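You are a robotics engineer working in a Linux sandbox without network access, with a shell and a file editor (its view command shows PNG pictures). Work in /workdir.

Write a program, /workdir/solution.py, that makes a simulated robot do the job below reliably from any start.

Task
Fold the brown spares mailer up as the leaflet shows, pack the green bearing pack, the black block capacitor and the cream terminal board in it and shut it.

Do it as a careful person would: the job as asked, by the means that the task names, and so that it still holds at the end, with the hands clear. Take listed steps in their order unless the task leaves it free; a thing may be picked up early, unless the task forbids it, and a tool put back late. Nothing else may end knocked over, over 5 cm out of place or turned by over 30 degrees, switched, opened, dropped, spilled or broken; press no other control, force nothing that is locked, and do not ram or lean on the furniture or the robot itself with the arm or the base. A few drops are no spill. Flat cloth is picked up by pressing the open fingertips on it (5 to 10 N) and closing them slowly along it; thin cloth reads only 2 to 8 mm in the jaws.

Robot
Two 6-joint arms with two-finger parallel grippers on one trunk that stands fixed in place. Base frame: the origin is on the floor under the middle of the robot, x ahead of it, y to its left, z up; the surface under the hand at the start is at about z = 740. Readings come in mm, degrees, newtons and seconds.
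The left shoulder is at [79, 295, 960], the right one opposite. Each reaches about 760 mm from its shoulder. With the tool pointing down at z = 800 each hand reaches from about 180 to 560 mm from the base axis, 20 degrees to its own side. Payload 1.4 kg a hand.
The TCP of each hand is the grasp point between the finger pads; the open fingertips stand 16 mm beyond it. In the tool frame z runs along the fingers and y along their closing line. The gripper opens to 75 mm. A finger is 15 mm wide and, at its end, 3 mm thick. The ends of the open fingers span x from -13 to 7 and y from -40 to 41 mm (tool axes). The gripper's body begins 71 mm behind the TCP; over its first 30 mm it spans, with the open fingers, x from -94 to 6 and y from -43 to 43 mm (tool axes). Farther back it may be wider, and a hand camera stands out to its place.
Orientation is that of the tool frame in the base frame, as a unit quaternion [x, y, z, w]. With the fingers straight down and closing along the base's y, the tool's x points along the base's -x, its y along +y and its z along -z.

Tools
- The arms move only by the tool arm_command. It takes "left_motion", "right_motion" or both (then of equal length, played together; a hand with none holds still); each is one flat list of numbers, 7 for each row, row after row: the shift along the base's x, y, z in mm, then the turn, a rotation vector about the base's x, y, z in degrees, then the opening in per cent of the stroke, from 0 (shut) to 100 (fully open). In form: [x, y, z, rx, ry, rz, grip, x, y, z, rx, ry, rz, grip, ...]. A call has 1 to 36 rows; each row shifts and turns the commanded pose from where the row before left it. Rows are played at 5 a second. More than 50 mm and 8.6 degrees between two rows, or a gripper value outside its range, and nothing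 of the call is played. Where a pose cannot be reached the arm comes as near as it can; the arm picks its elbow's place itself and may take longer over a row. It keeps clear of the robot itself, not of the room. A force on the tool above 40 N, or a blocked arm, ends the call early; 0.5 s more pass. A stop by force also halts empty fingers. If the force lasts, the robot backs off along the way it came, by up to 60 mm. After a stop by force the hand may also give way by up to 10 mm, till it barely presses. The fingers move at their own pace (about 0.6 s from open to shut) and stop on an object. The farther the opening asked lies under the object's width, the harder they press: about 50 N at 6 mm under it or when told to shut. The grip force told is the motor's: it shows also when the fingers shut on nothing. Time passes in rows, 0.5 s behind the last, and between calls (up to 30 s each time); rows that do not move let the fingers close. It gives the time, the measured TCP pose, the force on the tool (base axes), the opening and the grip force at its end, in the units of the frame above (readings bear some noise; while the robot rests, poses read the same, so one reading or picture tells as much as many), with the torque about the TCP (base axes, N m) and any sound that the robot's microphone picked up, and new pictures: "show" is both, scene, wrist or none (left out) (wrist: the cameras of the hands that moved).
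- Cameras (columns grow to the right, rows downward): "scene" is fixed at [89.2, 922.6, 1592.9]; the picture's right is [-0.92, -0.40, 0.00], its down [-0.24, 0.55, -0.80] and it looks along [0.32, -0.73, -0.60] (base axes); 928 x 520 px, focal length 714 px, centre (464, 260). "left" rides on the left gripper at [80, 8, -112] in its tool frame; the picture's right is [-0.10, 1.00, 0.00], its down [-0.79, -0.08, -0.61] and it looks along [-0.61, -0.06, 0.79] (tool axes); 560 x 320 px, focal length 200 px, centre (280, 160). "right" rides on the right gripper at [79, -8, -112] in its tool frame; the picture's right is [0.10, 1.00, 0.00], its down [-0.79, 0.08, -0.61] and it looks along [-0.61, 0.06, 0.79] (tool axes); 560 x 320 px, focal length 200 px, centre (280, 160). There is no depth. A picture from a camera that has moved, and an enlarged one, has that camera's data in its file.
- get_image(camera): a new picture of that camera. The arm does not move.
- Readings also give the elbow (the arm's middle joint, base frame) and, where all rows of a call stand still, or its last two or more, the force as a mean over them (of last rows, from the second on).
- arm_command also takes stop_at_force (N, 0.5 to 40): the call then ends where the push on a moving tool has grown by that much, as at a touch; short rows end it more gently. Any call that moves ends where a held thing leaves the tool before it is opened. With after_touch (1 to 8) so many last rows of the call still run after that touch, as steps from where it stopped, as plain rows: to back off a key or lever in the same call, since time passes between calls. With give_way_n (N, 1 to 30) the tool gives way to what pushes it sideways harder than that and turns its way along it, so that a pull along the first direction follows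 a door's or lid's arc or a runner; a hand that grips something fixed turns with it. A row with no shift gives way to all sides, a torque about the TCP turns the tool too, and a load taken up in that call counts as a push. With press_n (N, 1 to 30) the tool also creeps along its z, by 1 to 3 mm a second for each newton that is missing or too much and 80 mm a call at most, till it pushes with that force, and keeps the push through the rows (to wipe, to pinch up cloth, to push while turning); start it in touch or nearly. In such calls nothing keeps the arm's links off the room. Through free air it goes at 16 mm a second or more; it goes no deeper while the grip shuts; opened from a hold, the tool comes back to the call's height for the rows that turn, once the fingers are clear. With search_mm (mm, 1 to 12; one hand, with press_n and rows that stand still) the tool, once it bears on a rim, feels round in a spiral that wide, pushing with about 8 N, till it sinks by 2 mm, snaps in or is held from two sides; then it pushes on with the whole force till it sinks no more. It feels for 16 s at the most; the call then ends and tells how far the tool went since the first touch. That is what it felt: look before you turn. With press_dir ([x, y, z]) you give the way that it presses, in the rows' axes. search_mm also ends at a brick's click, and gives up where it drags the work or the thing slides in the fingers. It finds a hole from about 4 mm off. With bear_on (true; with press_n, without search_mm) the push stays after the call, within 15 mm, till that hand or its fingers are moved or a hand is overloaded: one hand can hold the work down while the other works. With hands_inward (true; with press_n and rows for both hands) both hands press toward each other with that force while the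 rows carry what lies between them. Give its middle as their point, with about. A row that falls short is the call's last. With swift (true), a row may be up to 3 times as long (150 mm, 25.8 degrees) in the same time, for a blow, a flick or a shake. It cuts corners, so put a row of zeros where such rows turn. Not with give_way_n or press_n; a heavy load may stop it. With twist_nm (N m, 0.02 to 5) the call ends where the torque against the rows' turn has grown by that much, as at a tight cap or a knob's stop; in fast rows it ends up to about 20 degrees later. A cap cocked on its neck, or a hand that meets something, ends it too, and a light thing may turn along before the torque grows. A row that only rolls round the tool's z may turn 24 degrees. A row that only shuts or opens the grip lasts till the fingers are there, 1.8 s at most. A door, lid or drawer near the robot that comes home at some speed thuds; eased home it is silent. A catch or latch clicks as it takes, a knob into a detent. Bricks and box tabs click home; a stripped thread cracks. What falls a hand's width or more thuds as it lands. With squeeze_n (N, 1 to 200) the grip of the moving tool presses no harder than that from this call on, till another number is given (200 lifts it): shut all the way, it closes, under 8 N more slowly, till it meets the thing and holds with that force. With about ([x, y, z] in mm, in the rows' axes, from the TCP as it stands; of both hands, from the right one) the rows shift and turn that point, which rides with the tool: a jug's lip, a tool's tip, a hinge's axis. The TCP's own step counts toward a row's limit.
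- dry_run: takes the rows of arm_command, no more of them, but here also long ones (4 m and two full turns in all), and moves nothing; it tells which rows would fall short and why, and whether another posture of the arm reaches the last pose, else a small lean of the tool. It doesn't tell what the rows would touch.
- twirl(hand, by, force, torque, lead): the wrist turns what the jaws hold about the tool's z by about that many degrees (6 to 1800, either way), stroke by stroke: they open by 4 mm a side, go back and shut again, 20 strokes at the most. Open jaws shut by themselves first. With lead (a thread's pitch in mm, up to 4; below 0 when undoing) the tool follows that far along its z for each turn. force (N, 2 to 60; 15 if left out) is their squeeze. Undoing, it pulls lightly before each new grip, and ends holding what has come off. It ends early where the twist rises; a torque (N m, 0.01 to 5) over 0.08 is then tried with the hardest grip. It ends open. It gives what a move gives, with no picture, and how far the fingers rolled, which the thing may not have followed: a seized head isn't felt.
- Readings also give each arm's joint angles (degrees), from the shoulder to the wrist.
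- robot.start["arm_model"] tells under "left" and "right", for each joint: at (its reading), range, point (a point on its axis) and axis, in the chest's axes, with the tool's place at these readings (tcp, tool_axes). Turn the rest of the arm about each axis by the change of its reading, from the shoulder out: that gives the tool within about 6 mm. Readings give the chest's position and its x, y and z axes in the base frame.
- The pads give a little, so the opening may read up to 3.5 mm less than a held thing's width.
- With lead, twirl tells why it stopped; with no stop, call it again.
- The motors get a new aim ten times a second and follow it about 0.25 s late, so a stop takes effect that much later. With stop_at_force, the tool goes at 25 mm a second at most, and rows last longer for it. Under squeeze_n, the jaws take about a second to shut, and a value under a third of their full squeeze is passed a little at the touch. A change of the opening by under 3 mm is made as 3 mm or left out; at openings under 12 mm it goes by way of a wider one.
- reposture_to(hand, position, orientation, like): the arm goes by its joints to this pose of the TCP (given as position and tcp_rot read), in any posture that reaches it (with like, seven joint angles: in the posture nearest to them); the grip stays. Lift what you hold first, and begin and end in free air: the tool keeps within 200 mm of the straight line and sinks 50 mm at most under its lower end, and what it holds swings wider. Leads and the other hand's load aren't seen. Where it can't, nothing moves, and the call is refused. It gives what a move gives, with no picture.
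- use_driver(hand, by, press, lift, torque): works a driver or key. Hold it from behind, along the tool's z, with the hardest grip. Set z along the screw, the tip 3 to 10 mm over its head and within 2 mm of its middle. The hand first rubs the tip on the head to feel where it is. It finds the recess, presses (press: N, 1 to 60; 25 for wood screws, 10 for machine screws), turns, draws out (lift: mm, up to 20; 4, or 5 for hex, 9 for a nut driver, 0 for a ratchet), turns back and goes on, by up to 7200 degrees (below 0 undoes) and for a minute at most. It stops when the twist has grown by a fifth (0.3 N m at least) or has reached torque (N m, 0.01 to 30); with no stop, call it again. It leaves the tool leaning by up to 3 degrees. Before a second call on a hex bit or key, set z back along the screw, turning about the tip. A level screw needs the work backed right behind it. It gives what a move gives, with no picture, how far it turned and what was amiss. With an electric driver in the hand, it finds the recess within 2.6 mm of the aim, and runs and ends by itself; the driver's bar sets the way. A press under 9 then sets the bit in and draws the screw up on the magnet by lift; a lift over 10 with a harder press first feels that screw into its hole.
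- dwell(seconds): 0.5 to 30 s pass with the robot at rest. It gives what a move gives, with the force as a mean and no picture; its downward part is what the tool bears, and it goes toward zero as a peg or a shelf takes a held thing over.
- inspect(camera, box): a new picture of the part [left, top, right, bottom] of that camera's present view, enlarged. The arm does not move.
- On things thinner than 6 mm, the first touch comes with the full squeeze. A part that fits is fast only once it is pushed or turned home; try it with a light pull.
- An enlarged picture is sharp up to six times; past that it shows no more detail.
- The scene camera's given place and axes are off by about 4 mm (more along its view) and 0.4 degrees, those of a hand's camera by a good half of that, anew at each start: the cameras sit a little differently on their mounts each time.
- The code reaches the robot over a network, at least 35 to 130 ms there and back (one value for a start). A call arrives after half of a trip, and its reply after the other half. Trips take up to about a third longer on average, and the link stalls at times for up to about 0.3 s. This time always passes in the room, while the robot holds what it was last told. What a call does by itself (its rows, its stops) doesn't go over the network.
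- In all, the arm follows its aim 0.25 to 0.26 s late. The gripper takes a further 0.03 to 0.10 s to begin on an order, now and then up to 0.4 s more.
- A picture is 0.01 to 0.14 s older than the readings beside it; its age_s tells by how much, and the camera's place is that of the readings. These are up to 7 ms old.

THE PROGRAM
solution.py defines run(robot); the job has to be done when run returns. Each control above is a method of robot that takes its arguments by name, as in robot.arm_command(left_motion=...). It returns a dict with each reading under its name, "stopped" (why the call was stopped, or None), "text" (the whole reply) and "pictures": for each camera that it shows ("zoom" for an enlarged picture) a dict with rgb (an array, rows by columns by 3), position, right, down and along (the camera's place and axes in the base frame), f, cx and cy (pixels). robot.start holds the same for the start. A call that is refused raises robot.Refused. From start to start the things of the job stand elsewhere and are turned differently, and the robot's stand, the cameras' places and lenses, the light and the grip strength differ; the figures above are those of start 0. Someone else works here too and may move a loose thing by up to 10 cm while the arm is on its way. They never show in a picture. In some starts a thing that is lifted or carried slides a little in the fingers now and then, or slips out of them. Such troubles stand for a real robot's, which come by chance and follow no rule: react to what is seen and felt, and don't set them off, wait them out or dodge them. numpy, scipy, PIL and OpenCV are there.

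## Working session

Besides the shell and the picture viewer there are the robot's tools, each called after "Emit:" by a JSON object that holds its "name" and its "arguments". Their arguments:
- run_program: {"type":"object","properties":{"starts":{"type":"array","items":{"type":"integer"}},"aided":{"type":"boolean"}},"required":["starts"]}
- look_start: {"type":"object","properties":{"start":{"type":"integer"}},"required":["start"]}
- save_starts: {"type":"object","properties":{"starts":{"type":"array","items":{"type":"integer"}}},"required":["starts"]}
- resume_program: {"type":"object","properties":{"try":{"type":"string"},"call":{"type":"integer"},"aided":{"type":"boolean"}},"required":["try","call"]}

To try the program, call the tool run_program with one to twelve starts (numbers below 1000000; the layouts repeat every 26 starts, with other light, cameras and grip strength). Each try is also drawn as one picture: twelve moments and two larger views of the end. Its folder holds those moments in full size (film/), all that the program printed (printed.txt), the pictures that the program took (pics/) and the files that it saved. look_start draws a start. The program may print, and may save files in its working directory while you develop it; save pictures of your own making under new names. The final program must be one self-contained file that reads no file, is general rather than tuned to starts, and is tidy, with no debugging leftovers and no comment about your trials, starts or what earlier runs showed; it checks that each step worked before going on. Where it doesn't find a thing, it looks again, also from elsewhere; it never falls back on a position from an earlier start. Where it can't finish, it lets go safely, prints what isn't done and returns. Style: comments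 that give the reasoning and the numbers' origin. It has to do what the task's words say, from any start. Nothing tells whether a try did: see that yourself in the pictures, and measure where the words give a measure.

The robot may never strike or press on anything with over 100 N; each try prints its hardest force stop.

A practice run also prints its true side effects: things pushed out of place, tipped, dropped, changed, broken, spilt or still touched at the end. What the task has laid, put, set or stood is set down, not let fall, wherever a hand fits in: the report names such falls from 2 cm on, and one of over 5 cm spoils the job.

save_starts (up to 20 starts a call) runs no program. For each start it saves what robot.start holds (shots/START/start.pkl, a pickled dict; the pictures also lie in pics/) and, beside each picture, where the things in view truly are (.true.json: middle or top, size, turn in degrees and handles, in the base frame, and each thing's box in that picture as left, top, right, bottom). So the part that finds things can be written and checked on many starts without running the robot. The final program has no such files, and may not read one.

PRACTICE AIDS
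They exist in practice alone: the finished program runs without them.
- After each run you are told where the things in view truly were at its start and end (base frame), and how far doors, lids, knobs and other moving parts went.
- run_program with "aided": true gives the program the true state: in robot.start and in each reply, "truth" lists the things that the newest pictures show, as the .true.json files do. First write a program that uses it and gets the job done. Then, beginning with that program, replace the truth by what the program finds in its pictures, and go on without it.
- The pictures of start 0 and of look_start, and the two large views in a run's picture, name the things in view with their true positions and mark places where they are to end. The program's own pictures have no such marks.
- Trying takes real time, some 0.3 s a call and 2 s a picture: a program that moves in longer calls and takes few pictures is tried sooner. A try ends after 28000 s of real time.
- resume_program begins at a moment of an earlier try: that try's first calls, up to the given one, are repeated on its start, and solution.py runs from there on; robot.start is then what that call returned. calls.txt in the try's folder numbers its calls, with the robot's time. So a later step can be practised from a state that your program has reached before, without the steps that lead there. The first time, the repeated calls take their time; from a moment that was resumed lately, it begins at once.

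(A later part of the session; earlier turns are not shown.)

```bash
cd /workdir; cat src/h_place.py src/dev.py; cat t/a.py t/r.py b.sh
```

```text
# ------------------------------------------------------- bringing the blank in front of the robot

# Places on the right half of the flat blank's rim that a fingertip can push, with the bearing of
# the inward normal there.
RIM = [(40, -114.3, 90), (75, -114.3, 90), (137.3, -80, 180), (165, -53.3, 90), (190, -52, 90),
       (209, 0, 180), (212, 30, 180), (212, -30, 180), (165, 53.3, 270), (190, 52, 270),
       (137.3, 80, 180), (125.8, 182, 180), (105, 207.7, 251), (72.3, 245, 180), (30, 276, 270)]
GYRATION = 135.0    # the mean lever of the table's friction about the centroid
DIG = 0.45          # rubber fingertips grip the table by about 1, so they jam near 1; see Arm.digs
OUTLINE = np.array([complex(*corner[:2]) for *_, outline in PANELS.values() for corner in outline])


def pushes():
    """Contact, inward normal, pole and turn of each push tried. While the fingertip sticks to the
    rim, friction's ellipsoidal limit surface makes the blank turn about a pole fixed in it."""
    found = []
    for x, y, bearing in RIM + [(-x, y, 180 - bearing) for x, y, bearing in RIM]:
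        for slant in (-20, 0, 20):
            contact, force = complex(x, y), heading(bearing + slant)
            rate = (np.conj(contact - CENTROID) * force).imag / GYRATION ** 2
            pole = CENTROID + 1j * force / rate
            found += [(contact, heading(bearing), pole, np.sign(rate) * length / abs(contact - pole))
                      for length in (8, 16, 30, 50, 80, 120, 170)]
    contact, normal, pole, angle = np.array(found).T
    return contact, normal, pole, angle.real


class Placer(Handler):
    def flat_goal(self):
        """A place for the flat blank, clear of the leaflet and other things. Its wings are in easy
        reach at x = 380, but the front of its base has to be on the table."""
        goals = (np.arange(HOME, 340, -5)[:, None] + 1j * np.arange(-25, 16, 10)).ravel()
        room = self.table.at(self.table.room, goals[:, None] + heading(-90) * OUTLINE).min(1)
        best = max(380, self.table.edge + 57)
        return goals[np.argmax(10 * np.minimum(room, 14) - np.abs(goals.real - best) - np.abs(goals.imag + 5))]

    def room(self):
        """The table's room with the parts counted as things in the way."""
        return np.min([self.table.room] + [np.abs(self.table.places - complex(*part.centre)) - 33
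                                           for part in self.parts], axis=0)

    def ranked_pushes(self, goal):
        """The pushes in the order of their worth, looking three pushes ahead."""
        contact, normal, pole, angle = pushes()
        feet = np.array([complex(*arm.points[0][:2]) for arm in self.arms])
        edge, room = self.table.edge, self.room()
        centre, yaw = np.array([complex(*self.box.centre)]), np.array([heading(self.box.yaw)])
        start = centre + yaw * CENTROID
        first, total, ranking = np.arange(len(pole))[None], 0, []
        for weight in (1, 1.5, 2):
            centre, yaw = centre[:, None], yaw[:, None]
            path = [centre + yaw * (pole + (contact - pole) * np.exp(1j * angle * part))
                    for part in (0, 0.5, 1)]
            entry = self.table.at(room, path[0] - 18 * yaw * normal)
            poses = [(centre + yaw * pole * (1 - np.exp(1j * angle * part)), yaw * np.exp(1j * angle * part))
                     for part in (0.5, 1)]
            centre, yaw = poses[1]
            middle = centre + yaw * CENTROID
            span = np.abs(np.array(path)[..., None] - feet)
            fine = ((np.real(path).min(0) > max(edge + 15, 235)) & (entry > 14)
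                    & ((span.max(0) < 570) & (span.min(0) > 230)).any(-1)
                    & (middle.real > min(edge + 70, start.real))
                    & (middle.real < max(goal.real + 90, start.real))
                    & (np.abs(middle.imag) < max(70, np.abs(start.imag))))
            off = middle - goal - heading(-90) * CENTROID
            cost = np.sqrt(off.real ** 2 + 0.3 * off.imag ** 2 + (150 * np.angle(yaw * 1j)) ** 2)
            total = np.where(fine, total + weight * np.maximum(cost, 4), np.inf).ravel()
            best = np.argsort(total)[:4000]
            for place, way in poses:
                rim = place.ravel()[best, None] + way.ravel()[best, None] * OUTLINE
                total[best] += 8 * np.maximum(10 - self.table.at(room, rim), 0).sum(1)
            best = best[np.argsort(total[best])][:250]
            first, total = np.broadcast_to(first, fine.shape).ravel()[best, None], total[best, None]
            centre, yaw = centre.ravel()[best], yaw.ravel()[best]
            ranking = [*first[np.isfinite(total)], *ranking]
        return list(dict.fromkeys(ranking))

    def push_blank(self, goal, skip=0):
        """One push at the rim, with the shut fingertips sliding on the table."""
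        centre, yaw = complex(*self.box.centre), heading(self.box.yaw)
        for index in self.ranked_pushes(goal)[skip:60]:
            contact, normal, pole, angle = (column[index] for column in pushes())
            track = [contact - 18 * normal] + [pole + (contact - 4 * normal - pole) * np.exp(1j * a)
                                               for a in np.linspace(0, angle, 5)]
            track = [np.array([p.real, p.imag, TABLE]) for p in centre + yaw * np.array(track)]
            for roll, lean in product((0, 70, -70), (5, -5, 15, 25, 35)):
                for arm in sorted(self.arms, key=lambda a: np.linalg.norm(a.points[0] - track[3])):
                    out = unit((track[3] - arm.points[0]) * [1, 1, 0])
                    axes = attitude(out * sin(lean) - Z * cos(lean), turn(Z, roll) @ -out)
                    if (all(arm.reaches(p, axes) for p in (track[0], track[5], track[3],
                                                          track[0] + 60 * Z, track[5] + 90 * Z))
                            and all(arm.digs(a, axes, unit(b - a)) < DIG for a, b in zip(track, track[1:]))):
                        print('   push',arm.name,contact,lean,roll,'-> %.0f %.0f %.0f'%((q:=centre+yaw*pole*(1-np.exp(1j*angle))).real,q.imag,self.box.yaw+np.degrees(angle))); self.predicted=q,self.box.yaw+np.degrees(angle)  #d
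                        return self.slide_tip(arm, [p + lowest(axes) * Z for p in track], axes)
        raise Stuck("no hand reaches a rim of the blank to push it into place")

    def slide_tip(self, arm, track, axes):
        arm.swing(track[0] + 60 * Z, axes, gap=0).to(track[0] + 8 * Z)
        self.settle(arm, 3)
        arm.to(track[0], speed=40).to(push=-6 * Z)
        for a, b in zip(track, track[1:]):
            arm.to(b, push=-6 * Z + 5 * unit(b - a), speed=70)
        arm.wait(1).to(push=-4 * Z).to(by=3 * Z - 3 * unit(track[-1] - track[-2]))
        self.lift(arm)

    def place_blank(self, goal):
        """Turn the front wall toward the robot, where both hands reach all of the mailer."""
        skip = 0
        self.look_flat()
        for _ in range(25):
            before = self.box
            off = complex(*before.centre) - goal
            if abs(off.real) < 8 and abs(off.imag) < 22 and abs(wrap(before.yaw + 90)) < 5:
                return
            self.attempt(self.push_blank, goal, skip)
            self.look_flat()
            moved = np.linalg.norm(self.box.centre - before.centre) + 2 * abs(wrap(self.box.yaw - before.yaw))
            skip = 0 if moved > 2.5 else skip + 1
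        raise Stuck("the blank could not be pushed into place")

    def set_out(self):
        views = self.calibrate()
        for part in self.parts:
            self.find(part, views)
        self.table = Table(views, self.box, self.parts)
        goal = self.flat_goal()
        print('edge', self.table.edge, 'goal', goal)  #d
        self.park(goal)
        self.place_blank(goal)

# ======== development only
import pickle, sys, traceback, builtins, time
np.set_printoptions(precision=1, suppress=True, linewidth=200)
def print(*a,**k):
    with open('log.txt','a') as f: builtins.print(*a,**k,file=f)
class Counted:
    def __init__(s,robot,n=0): s.robot=robot; s.n=n; s.start=robot.start; s.Refused=robot.Refused; s.T={}; s.told={}; s.gauge=np.zeros(2); s.eat(robot.start)
    def eat(s,r):
        s.seen=set()
        for t in r.get('truth') or []: n=t['name'].replace('brown spares mailer ','').replace(' flap',''); s.T[n]=t; s.seen.add(n)
    def __getattr__(s,k):
        if k.startswith('_'): raise AttributeError(k)
        f=getattr(s.robot,k)
        def call(**kw):
            s.n+=1; r=f(**kw); s.eat(r)
            if 'left_position' in r:
                with open('trace.pkl','ab') as o: pickle.dump((s.n,k,kw,{a:b for a,b in r.items() if a not in('pictures','truth')}),o)
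            for l in r['text'].split('\n'):
                if l=='taken' or 'cx and cy' in l or 'stops so far' in l: continue
                if ':' not in l or 'reach' in l or 'stop' in l or 'sound' in l or 'heard' in l: print('  !!',s.n,l[:260])
            return r
        return call
def short(n): return ''.join(w[0] for w in n.split()).upper() if ' ' in n else n
def true_box(job):
    T=job.robot.T; m=T['brown spares mailer']; b=Mailer(m['centre'][:2]+job.robot.gauge,m['yaw']); b.angles|={n:T[n]['now'] for n in b.angles if n in T}; return b
def tell(job,tag=''):
    rb=job.robot; T=rb.T
    if 'brown spares mailer' not in T: return print(f"[{tag}] c{rb.n} t{job.reply['t']:.0f}")
    m=T['brown spares mailer']; b=true_box(job); new={n:t['now'] for n,t in sorted(T.items()) if 'now' in t and n in rb.seen and abs(t['now']-rb.told.get(n,0))>1.4}; rb.told|=new
    print(f"[{tag}] c{rb.n} t{job.reply['t']:.0f} box({b.centre[0]:.0f},{b.centre[1]:.0f},{m['yaw']:.0f},tilt{m['tilt']:.0f})",' '.join(f"{short(n)}{v:.0f}" for n,v in new.items()))
    for p in job.parts:
        if p.name in rb.seen:
            t=T[p.name]; c=np.array(t['centre'])+[*rb.gauge,0]
            if np.linalg.norm(c-rb.told.get(p.name,0))>2.5:
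                f=b.frame(job.right); rb.told[p.name]=c; print('     ',p.name[:5],c,'yaw',t['yaw'],'in box',f.axes.T@(c-f.origin),'%.0f tilt %.0f'%(wrap(t['yaw']-b.yaw),t['tilt']))
_vi=View.__init__
def _vinit(self,picture,*a,**k):
    _vi(self,picture,*a,**k); self.args=({k:picture[k] for k in('f','cx','cy')}|{'png':cv2.imencode('.png',picture['rgb'][...,::-1])[1]},copy.deepcopy(a),k)
View.__init__=_vinit
def freeze(o):
    if type(o) in(Arm,Mailer,Part,Table): return ('obj',type(o).__name__,o.__dict__)
    if type(o) is View: return ('view',o.args,o.position,o.axes,o.cast)
    if type(o) is dict: return {k:freeze(v) for k,v in o.items()}
    if type(o) is list: return [freeze(v) for v in o]
    return o
def thaw(o):
    if type(o) is tuple and o and isinstance(o[0],str) and o[0]=='obj': c=globals()[o[1]]; n=c.__new__(c); n.__dict__=o[2]; return n
    if type(o) is tuple and o and isinstance(o[0],str) and o[0]=='view':
        p,a,k=o[1]; v=View(p|{'rgb':cv2.imdecode(p['png'],1)[...,::-1]},*a,**k); v.position,v.axes=o[2:4]; return v
    if type(o) is dict: return {k:thaw(v) for k,v in o.items()}
    if type(o) is list: return [thaw(v) for v in o]
    return o
def record(job,kind,views,**more):
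    aided='brown spares mailer' in job.robot.T
    pickle.dump(freeze(dict(views=list(views),box=job.box,parts=job.parts,true=true_box(job) if aided else None,T=job.robot.T,gauge=job.robot.gauge,**more)),open(f'{kind}{job.robot.n:03d}.pkl','wb'))
def shot(job,views,tag):
    I=[cv2.resize(cv2.imdecode(v.args[0]['png'],1),(560,320)) for v in views]
    cv2.imwrite(f'z{job.robot.n:03d}.jpg',cv2.putText(np.hstack(I),f'{job.robot.n} {tag}',(5,25),0,.8,(0,255,255),2))
def differ(b,t): return f"d({b.centre[0]-t.centre[0]:.1f},{b.centre[1]-t.centre[1]:.1f},{wrap(b.yaw-t.yaw):.1f}) "+' '.join(f'{short(n)}{b.angles[n]-t.angles[n]:+.0f}' for n in NAMES if abs(b.angles[n]-t.angles[n])>2.5)
def looked(job,views,expected,loose,share,box):
    record(job,'look',views,expected=expected,loose=loose,found=box); tag=' '.join(map(short,expected)); job.robot.seen=set(job.robot.T); tell(job,'look '+tag); shot(job,views,tag)
    print(f'      share {share:.2f}',f'({box.centre[0]:.0f},{box.centre[1]:.0f},{box.yaw:.0f})',' '.join(f'{short(n)}{box.angles[n]:.0f}' for n in dict.fromkeys([*expected,*loose])),'|',differ(box,true_box(job)) if 'brown spares mailer' in job.robot.T else '')
Job.looked=looked
def save(job,name):
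    job.play(); rb=job.robot
    pickle.dump((rb.n,rb.T,rb.gauge,freeze({k:v for k,v in job.__dict__.items() if k not in('robot','arms','reply')})),open(name+'.pkl','wb')); print('CHECKPOINT',name,'call',rb.n)
def load(robot,name,run):
    n,T,g,d=pickle.load(open(f'/workdir/runs/{run}/{name}.pkl','rb'))
    job=Job.__new__(Job); job.__dict__=thaw(d); job.robot=Counted(robot,n); job.robot.T=T|job.robot.T; job.robot.gauge=g; job.reply=robot.start; job.arms=(job.left,job.right); return job
def probe(job,arm,tag='',pic=()):
    job.play()
    if pic and 'brown spares mailer' in job.robot.T:
        I=[]; seen=set()
        for cam in pic: I.append(cv2.resize(job.robot.get_image(camera=cam)['pictures'][cam]['rgb'][...,::-1],(560,320))); seen|=job.robot.seen
        job.robot.seen=seen; cv2.imwrite(f'z{job.robot.n:03d}.jpg',cv2.putText(np.hstack(I),f'{job.robot.n} {tag}',(5,25),0,.8,(0,255,255),2))
    tell(job,tag); a=arm; f=job.box.frame(a)
    J=a.chain(a.q+a.offset,TIP)[2]; lag=np.where(a.heading>0,a.friction[1],a.friction[0])*(a.heading!=0)
    tau=np.radians(a.aim-a.q-lag)*STIFFNESS; w=1/(STIFFNESS*np.abs(FRICTION).mean(0)); F=np.linalg.lstsq(J[:3].T/1000*w[:,None],tau*w,rcond=None)[0]
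    print('     ',a.name[0],'tip',f.axes.T@(a.pose()[0]-f.origin),'miss',f.axes.T@a.miss(),'F',f.axes.T@F,'dq',a.wanted-a.q,'gap',a.opening)
Job.probe=probe
_cal=Job.calibrate
def calibrate(job):
    views=_cal(job); T=job.robot.T
    if 'brown spares mailer' in T: m=T['brown spares mailer']; job.robot.gauge=job.box.centre-m['centre'][:2]; print('gauge',job.robot.gauge,job.box.yaw-m['yaw'])
    job.robot.seen=set(T); tell(job,'calibrated'); record(job,'survey',views); return views
Job.calibrate=calibrate
_spot=Job.spot
def spot(job,part,views,guesses,*a,**k):
    record(job,'spot'+part.name[0],views if len(views)<8 else [],guesses=[np.array(g) for g in guesses]); ok=_spot(job,part,views,guesses,*a,**k)
    if len(views)==1: shot(job,views,part.name)
    if part.name in job.robot.T and ok: t=job.robot.T[part.name]; print('      err',part.centre-job.robot.gauge-t['centre'][:2],wrap(part.yaw-t['yaw'],dict(g=90,b=360,c=180)[part.name[0]]))
    return ok
Job.spot=spot
_flat=Job.look_flat
def look_flat(job): _flat(job); job.robot.seen=set(job.robot.T); tell(job,'flat')
Job.look_flat=look_flat
def guarded(job,steps):
    try:
        for name in steps: t=time.process_time(); (getattr(job,name) if isinstance(name,str) else name)(); print(f'== {name} done, cpu {time.process_time()-t:.0f}')
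    except Exception:
        print(traceback.format_exc()); builtins.print('FAILED',traceback.format_exc()[-200:])
        for a in job.arms: a.rows=[]
        job.probe(job.right,'failed',['scene','left','right'])
def run(robot):
    job=Job(Counted(robot))
    guarded(job,['set_out',lambda:save(job,'placed'),'walls','sides','pack',lambda:save(job,'packed'),'flaps','shut'])
def run(robot):
    job=load(robot,'placed','056_start15')
    guarded(job,[lambda:job.attempt(job.prise,job.right,(45,-WALL),-Y,57.8,0)])
#!/bin/bash
# b.sh main.py : build a development solution.py
cd /workdir; cat src/[a-z]_*.py src/dev.py $1 > solution.py
```

```bash
cd /workdir; sed -n 1,300p src/m_job.py
```

```text
# ---------------------------------------------------------------------------------------- folding


class Job(Placer):
    def fold(self, creases, step, *details, loose=None):
        """Do a step, with more effort each time, till the pictures show that it worked. `creases`
        gives the angle that each is expected to keep and the least that will do."""
        expected = {name: usual for name, (usual, _) in creases.items()}
        for effort in range(4):
            self.attempt(step, *details, effort)
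            self.look(expected, loose)
            if not (short := [name for name, (_, least) in creases.items() if self.box.angles[name] < least]):
                return
            print('RETRY', short); save(self, f'retry{self.robot.n}')  #d
        raise Stuck(f"the {short[0]} did not stay folded")

    def prise(self, arm, crease, out, width, effort, least=0, top=34):
        """Start a flap that lies flat on the table, so that a fingertip fits under it.

        The open jaws straddle it: one fingertip slides on the table up to its rim, the other then
        bears on the card behind the crease. They close gently, and a quick roll about the second
        carries the rim up by friction. At 34 degrees the crease keeps some 15.
        """
        f = self.box.frame(arm)
        rim = f.at(*crease, 0) + width * f.way(*out)
        out, ahead = f.way(*out), f.way(out[1], out[0], 0)
        behind, top = OPEN - width, top + 3 * effort

        def across(roll):
            return out * cos(roll) + Z * sin(roll)

        def pose(pivot, roll, lean, gap=OPEN):
            axes = attitude(across(roll - 90) * cos(lean) + ahead * sin(lean), -ahead)
            return pivot + 5 * sin(lean) * Z + across(roll) * gap / 2, axes

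        def borne(push, roll, offset):
            """A push that is borne so far inward of the jaws' middle."""
            return np.r_[push, np.cross(-offset * across(roll), push)]

        def outer_tip():
            """How far it is beyond the rim, and over the table."""
            p, axes = arm.pose()
            tip = p + axes[:, 1] * np.sign(axes[:, 1] @ out) * OPEN / 2 - rim
            return tip @ out, tip[2] - 5 * sin(lean)

        pivot = rim + 6 * out - OPEN * across(-7)
        lean = next((lean for lean in range(least, 41, 5)
                     if all(arm.reaches(*pose(pivot, roll, lean)) for roll in (-7, top))), 40)
        p, axes = pose(pivot, -7, lean)
        arm.swing(p + 50 * Z - 20 * ahead, axes, OPEN).to(p + 8 * Z, speed=80)
        force = min(18 + 2 * effort, arm.firmest())
        self.settle(arm)
        arm.to(p - Z, speed=30).to(push=borne(-3 * Z, -7, -OPEN / 2))
        self.play()
        print('lean', lean, 'force %.1f' % force, 'landed %.1f %.1f' % outer_tip())  #d
        down = 2 * Z * (outer_tip()[1] > -3.5)      # else the rim is beyond the table's edge
        for count in range(1, 8):
            if outer_tip()[0] < -1.5:
                break
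            arm.to(p - 4 * count * out, push=borne(-down - 2 * out, -7, -OPEN / 2))
            self.play()
        print('slid', count, '%.1f %.1f' % outer_tip())  #d
        pivot = rim + (outer_tip()[0] - OPEN) * out + CARD * Z
        arm.wanted = arm.q
        arm.to(*pose(pivot, -3, lean), push=-4 * Z).to(push=borne(-force * Z, -3, 0.35 * OPEN))
        self.play()
        arm.wait(4, 68)
        self.play(squeeze_n=0.7 * force)
        print('gap', arm.opening, 'miss', arm.miss())  #d
        for roll in np.linspace(0, top, 7)[1:]:
            gap = np.sqrt(width ** 2 - (behind * sin(roll)) ** 2) + behind * cos(roll)
            arm.to(*pose(pivot, roll, lean, gap), gap=50, push=borne(-force * Z, roll, gap / 2))
        arm.wait(1)
        self.probe(arm, 'rolled')  #d
        self.play()
        arm.wait(2, OPEN).to().to(by=5 * out + 15 * Z).to(p + 60 * Z - 20 * ahead, axes)
        self.play(squeeze_n=200)

    def press(self, arm, p, axes, force):
        """Queue the shut fingertips down on the card at p, to hold it."""
        p = p + lowest(axes) * Z
        arm.swing(p + 75 * Z, axes, 0).to(p + 6 * Z).to(p, speed=30)
        arm.to(push=-min(force, arm.firmest()) * Z)

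    def hold(self, holder, x, y, along, camera, force=14):
        f = self.box.frame(holder)
        self.press(holder, f.at(x, y, CARD), f.aim(along, camera), force)

    def release(self, arm):
        """Queue both hands away from the mailer, the holding one last."""
        holder = self.other(arm)
        self.lift(arm, 130)
        self.meet()
        self.rest(arm)
        holder.to().to(by=90 * unit(Z - holder.pose(holder.wanted)[1][:, 2]))
        self.rest(holder)

    def slip_under(self, arm, entry, inside, axes, hover=1.5, drag=1.5, gap=0):
        """Slide the lower fingertip under a prised flap, from `entry` on the table to `inside`.

        A tilted finger that is pushed along the table digs in, so it feels the table first and
        then keeps 2 to 4 mm above it.
        """
        level = lowest(axes) * Z + gap / 2 * axes[:, 1] * np.sign(axes[2, 1])
        arm.swing(entry + level + 55 * Z, axes, gap).to(entry + level + 7 * Z)
        self.settle(arm, 2.5)
        arm.to(entry + level - Z, speed=40).to(push=-4 * Z)
        self.play()
        felt = arm.pose()[0][2] + 0.7 - TABLE - level[2]    # 4 N bend the arm by 0.7 mm unseen
        print('felt %.1f' % felt)  #d
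        if felt > -5:                                       # else the entry lies beyond the table's edge
            level += felt * Z
        arm.to(entry + level + hover * Z)
        self.settle(arm, 1.2)
        arm.to(inside + level + (hover + np.linalg.norm(inside - entry) / 20) * Z, speed=50,
               push=drag * unit(inside - entry))
        self.probe(arm, 'under')  #d
        self.play()

    def lift_lid(self, arm, effort):
        """Pinch the prised wing and carry the lid up about the back wall's crease, which keeps
        some 27 of those 60 degrees."""
        f = self.box.frame(arm)
        axes = f.aim((-cos(35) * cos(26), cos(35) * sin(26), -sin(35)), -Y)
        hinge, line = f.at(0, WALL, CARD / 2), np.cross(f.way(0, 1, 0), Z)
        pinch = f.at(WING + 22 * cos(38), 178, CARD / 2 + 22 * sin(38))

        def carry(angle, push):
            arm.to(hinge + turn(line, angle) @ (pinch - hinge), turn(line, 0.85 * angle) @ axes,
                   push=turn(line, angle) @ Z * push, speed=100)

        self.hold(self.other(arm), 10, -3, (-0.4, 0.3, -1), X)
        self.slip_under(arm, f.at(138, 174, 0), f.at(104, 178, 0), axes, drag=0.5, gap=36)
        arm.to(pinch, gap=0, speed=30).wait(4)
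        self.play(squeeze_n=20)
        self.probe(arm, 'wing held', [arm.name])  #d
        for angle in np.linspace(0, 60 + 2 * effort, 7)[1:]:
            carry(angle, 2)
        arm.wait(5)
        self.probe(arm, 'lifted', ['scene'])  #d
        for angle in (50, 40, 30):
            carry(angle, 0)
        self.play()
        arm.wait(3, 30).back(55)
        self.play(squeeze_n=200)
        self.release(arm)

    def crease_back(self, arm, effort):
        f = self.box.frame(arm)
        top, low = 140 + 3 * effort, min(self.box.angles["back wall"], 80) - 14

        def pose(angle, radius, x, rise, bearing, off=6):
            p = f.at(x, WALL + radius * cos(angle) + off * sin(angle),
                     CARD / 2 + radius * sin(angle) - off * cos(angle))
            return p, f.aim((-cos(rise) * cos(bearing), cos(rise) * sin(bearing), -sin(rise)), -Y)

        self.hold(self.other(arm), 10, -3, (-0.15, 0.85, -1), X)
        entry, axes = pose(low, 78, 165, 27, 10)
        arm.swing(entry + f.way(15, 0, 50), axes, 0).to(entry)
        self.settle(arm, 2.5)
        arm.to(*pose(low, 78, 100, 27, 10)).to(*pose(low + 1, 76, 62, 27, 10))
        for stop in ((30, 74, 62, 25, 6), (48, 73, 64, 23, 0), (66, 72, 66, 22, -5), (84, 70, 66, 22, -8), (88, 42, 66, 22, -8)):
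            if stop[0] > low:
                arm.to(*pose(*stop), push=2 * f.way(0, -sin(stop[0]), cos(stop[0])))
        for angle in np.linspace(100, top, 6):
            arm.to(*pose(angle, 44, 66, 26, 0), push=angle / 30 * f.way(0, -sin(angle), cos(angle)))
        self.insist(arm, 8)
        for angle in np.linspace(top, 68, 5)[1:]:
            arm.to(*pose(angle, 40, 66, 22, 0))
        arm.to(by=f.way(85, 0, 15))
        self.release(arm)

    def crease_front(self, arm, effort):
        f, top, x = self.box.frame(arm), 149 + 2 * effort, 40

        def axes(angle):
            return f.aim((-np.interp(angle, [30, 100], [0.2, 0.7]), np.interp(angle, [20, 75], [0.52, 0.85]), -1), X)

        def arc(angle, radius=44, off=5):
            return f.at(x, -WALL - radius * cos(angle) - off * sin(angle),
                        CARD / 2 + radius * sin(angle) - off * cos(angle))

        self.hold(self.other(arm), 25, 16, (-0.7, 0.16, -1), X, 20)
        self.slip_under(arm, f.at(x, -121, 0), f.at(x, -112, 0), axes(0), drag=0)
        for angle, y, z in ((20, -111.5, 9), (32, -107.5, 20), (45, -99, 31), (60, -86, 41), (75, -73, 47), (90, -61, 49)):
            push = (2.2 + angle / 35) * f.way(0, sin(angle), cos(angle)) + max(0, 1.5 - angle / 50) * f.way(0, cos(angle), -sin(angle))
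            arm.to(f.at(x, y, z), axes(angle), push=push, speed=60)
        self.probe(arm, 'upright'); self.probe(self.other(arm), 'holder')  #d
        for angle in np.linspace(102, top, 5):
            arm.to(arc(angle, 46), axes(angle), push=5 * f.way(0, sin(angle), cos(angle)))
        self.insist(arm, 9)
        for angle in np.linspace(top, 70, 5)[1:]:
            arm.to(arc(angle))
        self.release(arm)

    def insist(self, arm, seconds):
        """Push harder till the fingertips are where they are wanted, and stay: a crease that is
        held takes more set."""
        self.play()
        for _ in range(3):
            way = unit(arm.push[:3])
            short = arm.miss() @ way
            if short < 1.8:
                break
            arm.to(push=arm.push[:3] + way * min(3, 0.3 * short))
            self.play()
        self.probe(arm, 'flat')  #d
        self.take(self.robot.dwell(seconds=seconds))

    def walls(self):
        self.fold({"front wall": (16, 9)}, self.prise, self.right, (45, -WALL), -Y, 57.8)
        arm = min(self.arms, key=lambda arm: np.linalg.norm(self.box.frame(arm).at(100, 174, 0) - arm.points[0]))
        save(self, 'prised')  #d
        wing = SIDES[arm.side] + "lid wing"
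        self.fold({wing: (17, 9)}, self.prise_wing, arm)
        save(self, 'wing')  #d
        self.fold({"back wall": (27, 19)}, self.lift_lid, arm, loose=["back wall", "lid", wing])
        self.fold({"back wall": (82, 65)}, self.crease_back, arm, loose=["back wall", "lid"])
        save(self, 'back')  #d
        for _ in range(3):
            if self.box.centre[0] < HOME - 8:
                self.attempt(self.tow, self.left)
                self.look({}, ["back wall"])
        self.fold({"front wall": (88, 80)}, self.crease_front, self.right, loose=["front wall", "back wall"])
        save(self, 'walls')  #d

    def prise_wing(self, arm, effort):
        self.prise(arm, (WING, 174), X, 48.8, effort, top=30)

    def tow(self, arm):
        """Draw the mailer away from the robot by the foot of its back wall."""
        f = self.box.frame(arm)
        axes = f.aim((-0.15, 0.85, -1), X)
        start = f.at(0, 25, CARD + 6) + lowest(axes) * Z
        arm.swing(start + f.way(0, -25, 70), axes, 0).to(start)
        self.settle(arm, 2)
        arm.to(f.at(0, 50, CARD + 6) + lowest(axes) * Z, speed=50)
        arm.to(by=(HOME + 3 - self.box.centre[0]) * X, push=X, speed=50).wait(1)
        arm.to(by=f.way(0, -15, 8)).to(by=f.way(0, -35, 75))

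    def hold_inside(self, holder):
        self.hold(holder, 28, -8, (-0.3, 0.55, -1), -Y)

    def lean_lid_back(self, arm):
        f = self.box.frame(arm)
        upright, leaning = f.aim((-0.2, 0.03, -1), -Y), f.aim((-0.3, 0.55, -1), -Y)
        self.hold(arm, 20, 0, (-0.3, 0.55, -1), -Y)
        arm.to(axes=upright, push=np.r_[f.way(0, 3, -14), np.cross(f.way(0, 82, 85), f.way(0, 3.3, -3.3))]).wait(8)
        arm.to(axes=leaning, push=-14 * Z)

    def fold_ear(self, arm, end, top=155, hold=5):
        f = self.box.frame(arm)
        bearing = 16 if end > 0 else 5
        axes = f.aim((-cos(20) * cos(bearing), cos(20) * sin(bearing), -sin(20)), -Y)

        def arc(angle, radius=38, off=8):
            return f.at(EAR + radius * cos(angle) + off * sin(angle),
                        end * (WALL - radius * sin(angle) + off * cos(angle)), 20)

        start = arc(-36, 44)
        arm.swing(start + f.way(45, 0, 35), axes, 0).to(start + f.way(35, 0, 0))
        self.settle(arm, 3)
        arm.to(start)
        for angle in np.linspace(0, top, 9):
            arm.to(arc(angle), push=angle / 200 * f.way(-sin(angle), -end * cos(angle), 0))
        self.insist(arm, hold)
        for angle in (130, 105, 80):
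            arm.to(arc(angle))
        arm.to(by=f.way(60, 0, 10))

    def prop(self, arm, end):
        f = self.box.frame(arm)
        axes = f.aim((-2.2, 0.1, -1), -Y) if end > 0 else f.aim((-1, 0.5, -1), X - Y)
        arm.swing(f.at(165, 0, 85), axes, 0).to(f.at(165, end * 95, 60)).to(f.at(62, end * 90, 42))
        self.settle(arm, 3)
        arm.to(f.at(62, end * 63 - 1, 42), push=f.way(0, -1.2 * end, 0), speed=60).wait(2)

    def unprop(self, arm, end):
        f = self.box.frame(arm)
        arm.to(f.at(66, end * 85, 42)).to(f.at(165, end * 95, 70))

    def side_tools(self, arm, y=-14, radius=38):
        f = self.box.frame(arm)

        def ray(angle):
            return f.way(cos(angle), 0, sin(angle))

        def tilted(tilt):
            lean = np.interp(tilt, [35, 55], [32, 22])
            return f.aim((-sin(tilt) * cos(lean), sin(lean), -cos(tilt) * cos(lean)), -Y)

        def contact(outer, inner):
            """Where the fingertip's face bears on the inner wall. While the wall is flatter than the finger, its rim rides on the finger."""
            way = outer + inner
            steep, rest = max(way, 42), INNER_END - INNER - radius
            return (f.at(OUTER, y, CARD / 2) + (TOP - OUTER) * ray(outer) + (INNER - TOP) * ray(outer + np.interp(inner, [0, 50, 120, 150], [0, 16, 75, 92]))
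                    + (radius + rest) * ray(way) - rest * ray(steep) + 3.5 * ray(steep - 90))

        def jaws(p, tilt, gap, force, couple=0, shut=None):
```

```bash
cd /workdir; sed -n 300,560p src/m_job.py
```

```text
        def jaws(p, tilt, gap, force, couple=0, shut=None):
            axes = tilted(tilt)
            middle = p + gap / 2 * ray(-tilt)
            moment = np.cross(p - middle, force) + couple * np.cross(ray(0), ray(90))
            arm.to(middle, axes, gap if shut is None else shut, speed=70, push=np.r_[force, moment])

        def straddle(p, tilt, x, force, **more):
            """The outer finger touches the plane x: with its tip, or with its face on the wall's top corner."""
            span = f.axes.T @ (f.at(x, y, 60) - p)
            jaws(p, tilt, span[0] / cos(tilt) if tilt > 0 else span[0] * cos(tilt) - span[2] * sin(tilt), force, **more)

        return f, y, ray, tilted, contact, jaws, straddle

    def raise_side(self, arm, first):
        f, y, ray, tilted, contact, jaws, straddle = self.side_tools(arm)
        self.slip_under(arm, f.at(220, y, 0), f.at(195, y, 0), tilted(55))
        for outer, inner, gap in ((10, 20, 0), (20, 22, 0), (30, 24, 20), (40, 26, 45), (52, 28, 68), (66, 30, 70), (78, 34, 70)):
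            jaws(contact(outer, inner), 56, gap, (1 + outer / 100) * ray(outer + inner / 2 + 90))
        for outer, inner, x, z, inward, down in ((90, 36, 108, 34, 2.4, 1.5), (91, 52, 102, 32, 2, 2.5), (91, 70, 97, 31, 1.1, 3.3), (90, 86, 94, 30, 0.5, 3.8)):
            p = contact(outer, inner)
            span = p - f.at(x, y, z)
            gap = np.linalg.norm(span)
            jaws(p, np.degrees(np.arcsin(span[2] / gap)), gap, inward * ray(180) - down * Z)
        self.meet()
        holder = self.other(arm)
        holder.to().back(95)
        if first:
            self.prop(holder, 1)
        else:
            self.rest(holder)
        self.probe(arm, 'propped')  #d
        self.play()

    def close_side(self, arm, first):
        f, y, ray, tilted, contact, jaws, straddle = self.side_tools(arm)
        for inner, tilt, x in ((102, 22, 93), (118, 10, 92), (132, 0, 91), (145, -7, 91), (157, -12, 90.5)):
            straddle(contact(89, inner), tilt, x, -4.5 * Z)
        self.probe(arm, 'rolled')  #d
        self.play()
        for x, z, tilt in ((69, 24, -10), (74, 26, -6), (80, 28, 0)):
            straddle(f.at(x, y, z), tilt, 90, -4 * Z, shut=0)
        arm.wait(3)
        self.play(squeeze_n=22)
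        self.probe(arm, 'pinched', [arm.name])  #d
        for z, tilt in ((26.5, -7), (25, -14), (23, -21)):
            straddle(f.at(80, y, z), tilt, 90, -9 * Z, shut=0, couple=400)
            self.play()
            self.probe(arm, f'down {tilt}')  #d
            if self.clicks >= 2:
                break
        arm.to(arm.pose()[0], tilted(0), push=-2 * Z)
        if first:
            self.unprop(self.other(arm), 1)
        self.play()
        arm.wait(2, 50).to().back(70)
        self.play(squeeze_n=200)

    def fold_ears(self, arm, effort):
        self.hold_inside(self.other(arm))
        for end, ear in ((1, "back ear"), (-1, "front ear")):
            if self.box.angles[SIDES[arm.side] + ear] < 68:
                self.fold_ear(arm, end)
        self.release(arm)

    def prise_side(self, arm, effort):
        self.prise(arm, (INNER, -10), X, INNER_END - INNER, effort, 20, 36)

    def roll_side(self, arm, first):
        if first:
            self.hold_inside(self.other(arm))
            self.prop(arm, -1)
            self.unprop(arm, -1)
        else:
            self.lean_lid_back(self.other(arm))
        self.raise_side(arm, first)
        self.close_side(arm, first)
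        self.lift(arm, 130)

    def latch_side(self, arm, first):
        """Each of the two tabs clicks as it drops into its slot, and the wall then stays upright."""
        side, self.clicks = SIDES[arm.side], 0
        outer, top, inner = side + "outer wall", side + "wall top", side + "inner wall"
        for count in range(4):
            self.attempt(self.roll_side, arm, first)
            self.look({outer: 89.5, top: 82, inner: 98}, [outer])
            if self.box.angles[outer] > 80 and (self.clicks >= 2 or count >= 2):
                return
            print('RETRY side', self.clicks); save(self, f'retry{self.robot.n}')  #d
        raise Stuck(f"the {side}side wall did not latch")

    def sides(self):
        for arm in (self.right, self.left):
            side = SIDES[arm.side]
            ears = {side + "front ear": (86, 68), side + "back ear": (86, 68)}
            self.fold(ears, self.fold_ears, arm, loose=["front wall", "back wall", *ears])
            self.fold({side + "inner wall": (13, 8)}, self.prise_side, arm)
        save(self, 'ears')  #d
        self.latch_side(self.left, True)
        save(self, 's1')  #d
        self.latch_side(self.right, False)
        save(self, 's2')  #d

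    # ---- the lid

    def lid_tools(self, arm):
        f = self.box.frame(arm)

        def ray(angle):
            """Along a panel of the lid that is turned so far from upright toward the front."""
            return f.way(0, -sin(angle), cos(angle))

        def on_lid(x, height, lid):
            return f.at(x, WALL + 1, LID - WALL + CARD / 2) + height * ray(lid)

        return f, ray, on_lid

    def clasp(self, holder):
        f = self.box.frame(holder)
        p, axes = f.at(85, -28, 46), f.aim((0, sin(40), -cos(40)), -Y)
        holder.swing(p + 65 * Z, axes, 36).to(p + 25 * Z)
        self.settle(holder, 2)
        holder.to(p, speed=60).wait(3, 6).to(push=-7 * Z)

    def unclasp(self, holder):
        holder.to().wait(2, 36).to(by=65 * Z)

    def pinch_wing(self, arm, top):
        f, ray, on_lid = self.lid_tools(arm)
        lid, wing = self.box.angles['lid'], self.box.angles[SIDES[arm.side] + 'lid wing']
        up, front = ray(lid), ray(lid + 90)
        axes = attitude(f.way(-cos(15), 0, 0) - up * sin(15) - front * sin(10), -up)
        across = axes[:, 1] * np.sign(axes[:, 1] @ front)

        def jaws(x, ahead, gap, push=(0, 0, 0), speed=80):
            """`ahead` is how far the front finger's pad is in front of the lid. The wing is swept
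            low down, or the lid would give instead."""
            arm.to(on_lid(x, np.interp(x, [42, 77], [56, 43]), lid) + ahead * front - gap / 2 * across, axes, gap, push, speed)

        def behind(angle):
            ahead = 37 * sin(angle) - 3 * cos(angle) + np.interp(angle, [0, 20, 60, 100], [0, 10, 8, 0])
            return (WING + 37 * cos(angle) + 2 * sin(angle), ahead,
                    max(30, ahead + np.interp(angle, [70, 120], [20, 8])))

        x, ahead, gap = (113, -16, 30) if wing < 40 else behind(wing - 25)
        arm.swing(on_lid(155, 70, lid) + (ahead - 10) * front - gap / 2 * across, axes, gap)
        jaws(x, ahead, gap)
        self.settle(arm, 3)
        for angle in range(0 if wing < 40 else 80, 121, 20):
            jaws(*behind(angle), min(2.8, max(0, angle - wing) / 10) * (f.way(-sin(angle), 0, 0) + max(0, cos(angle)) * front))
        ahead = 48.8 * sin(top) - 5
        jaws(42, 30, 39, f.way(-2, 0, 0))
        jaws(26, 27, 37, f.way(-2, 0, 0))
        jaws(26, ahead, ahead + 11)
        arm.wait(2)
        self.probe(arm, 'wing pinched', [arm.name])  #d
        self.play()
        self.take(self.robot.dwell(seconds=6))
        jaws(27, 40, 54)
        jaws(36, 58, OPEN)
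        jaws(130, 68, OPEN, speed=150)

    def fold_wing(self, arm, effort):
        holder = self.other(arm)
        self.clasp(holder)
        self.pinch_wing(arm, min(170, 156 + 6 * effort))
        self.meet()
        self.unclasp(holder)
        self.lift(arm, 160)

    def crease_tuck(self, arm, effort):
        f, ray, on_lid = self.lid_tools(arm)
        lid = self.box.angles['lid']

        def pose(lid, pitch, gap, depth=8):
            axes = attitude(-ray(pitch) * cos(20) - f.way(sin(20), 0, 0), f.way(1, 0, 0))
            return on_lid(15, TUCK - LID, lid) + depth * ray(pitch) + (gap - CARD) / 2 * ray(pitch - 90), axes

        arm.swing(*pose(lid, lid + 38, 60, 75), 60).to(*pose(lid, lid + 38, 60, 25))
        self.settle(arm, 2.5)
        arm.to(*pose(lid, lid + 38, 60), speed=60)
        for gap in (45, 33, 22, 12, 3):
            arm.to(*pose(lid, lid + 38, gap), gap)
        arm.wait(2, 0)
        self.probe(arm, 'tuck pinched', [arm.name])  #d
        self.play()
        for part in np.linspace(0, 1, 6)[1:]:
            arm.to(*pose(lid + part * (-14 - lid), lid + 38 + part * (40 - lid), CARD), push=np.r_[-4 * Z, 170 * np.cross(ray(0), ray(90))])
        self.probe(arm, 'tuck folded', ['scene'])  #d
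        self.play()
        self.take(self.robot.dwell(seconds=6))
        arm.to(*pose(-12, 60, CARD), push=-4 * Z).to(*pose(-9, 46, CARD), push=-3 * Z).to().wait(2, 30).back(70)

    def flaps(self):
        for arm in (self.right, self.left):
            wing = SIDES[arm.side] + "lid wing"
            self.fold({wing: (93, 89)}, self.fold_wing, arm, loose=["lid", wing])
        save(self, 'wings')  #d
        self.fold({"tuck": (53, 40)}, self.crease_tuck, self.left, loose=["lid", "tuck"])
        save(self, 'flaps')  #d

    def shut(self):
        self.fold({"lid": (90, 85), "tuck": (90, -90)}, self.shut_lid, self.right)

    def shut_lid(self, arm, effort):
        f, ray, on_lid = self.lid_tools(arm)
        lid0, tuck0 = self.box.angles['lid'], self.box.angles['tuck']
        lead = np.zeros(3)

        def on_tuck(lid, tuck, radius=43, clear=0):
            return (on_lid(8, TUCK - LID, lid) + radius * ray(lid + tuck)
                    + (CARD / 2 + clear) * ray(lid + tuck - 90))

        def on_back(lid):
            return on_lid(8, TUCK - LID - 43, lid) + CARD / 2 * ray(lid - 90)

        def pose(front, pitch, gap=50):
            """The hand whose front fingertip's inner edge is at this point."""
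            axes = attitude(ray(180 + pitch) * cos(22) - f.way(sin(22), 0, 0), f.way(1, 0, 0))
            return front + gap / 2 * ray(pitch - 90) - 5 * axes[:, 0], axes, gap

        def follow(p, axes, gap, push, tries):
            for _ in range(tries):
                arm.to(p + lead, axes, gap, push, speed=50)
                self.play()
                miss = f.way(*(f.axes.T @ (p - arm.pose()[0]) * [0, 1, 1]))
                lead[:] = np.clip(lead + 0.7 * miss, -14, 14)
                if np.linalg.norm(miss) < 2:
                    break

        arm.swing(*pose(on_tuck(lid0, tuck0, 40, 32), 22)).to(*pose(on_tuck(lid0, tuck0, 40, 10), 22))
        self.settle(arm, 2)
        for lid, tuck, pitch, normal, along in ((lid0, tuck0, 22, 0, 0), (lid0 + 12, tuck0 + 2, 20, 0.7, 0), (lid0 + 22, tuck0 + 9, 18, 1.5, 0),
                                 (lid0 + 29, tuck0 + 21, 16, 2.4, 0), (25, 89, 14, 3.1, 0.3), (28, 101, 10, 3.6, 0.9), (31, 113, 4, 3.9, 1.5)):
            front = on_tuck(lid, tuck, *((40, 1.5) if tuck < 80 else (43, 0)))
            follow(*pose(front, pitch), normal * ray(lid + tuck + 90) + along * ray(lid + tuck), 3 if tuck > 110 else 1)
            if tuck > 110: self.probe(arm, f'{lid:.0f} {tuck:.0f}', [arm.name])  #d
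        for lid in (36, 45, 53, 60, 65):
            follow(*pose(on_tuck(lid, 113), lid - 33.5), -2.6 * Z + 0.8 * ray(-90), 2)
            if lid in (53, 65): self.probe(arm, f'{lid:.0f}', [arm.name])  #d
        for lid, pitch, gap in ((70, 24, 52), (75, 14, 62), (82, 4, 72), (91, 0, 72)):
            p, axes, gap = pose(on_back(lid) - gap * ray(pitch - 90), pitch, gap)
            arm.to(p + lead, axes, gap, push=np.r_[-5 * Z, np.cross(gap / 2 * ray(pitch - 90), -5 * Z)], speed=40)
        arm.to(push=-9 * Z)
        self.probe(arm, 'shut', ['scene'])  #d
        self.play()
        self.take(self.robot.dwell(seconds=8))
        arm.to().to(by=60 * Z, speed=60)
```

```bash
cd /workdir; ls runs | tail -20; ls runs/056_start15 | grep -v -E '^(z|look|spot)' ; ls runs/057* | head -30; grep -il forearm runs/056_start15/*.txt; cat lg.sh
```

```text
054_start5
055_start0
055_start11
055_start18
055_start3
055_start5
055_start9
056_start0
056_start1
056_start11
056_start12
056_start15
056_start18
056_start2
056_start22
056_start4
056_start5
056_start6
056_start8
057_start15
back.pkl
calls.txt
ears.pkl
film
film.png
log.txt
pics
placed.pkl
printed.txt
prised.pkl
retry209.pkl
retry227.pkl
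retry278.pkl
retry323.pkl
retry98.pkl
solution.py
survey017.pkl
walls.pkl
wing.pkl
calls.txt
film
film.png
log.txt
pics
printed.txt
solution.py
trace.pkl
runs/056_start15/log.txt
#!/bin/bash
# lg.sh run from to : compact log
sed -n "/${2:-.}/,/${3:-ZZZZ}/p" /workdir/runs/$1/log.txt | grep -v "File \|~~~\|^    [a-z]\|<function\|^before\|^after\|^moved\|\^\^\^" | sed 's/ dq \[[^]]*\]//; s/  */ /g; s/\[ /[/g; s/,tilt0//; s/; the commanded pose.*//; s/out of reach, approached as far as the arm can/OOR/' | awk '{ if ($0 ~ /^ (r|l) tip|^ share/) printf " %s", $0; else printf "\n%s", $0 } END {print ""}' | cut -c1-230
```

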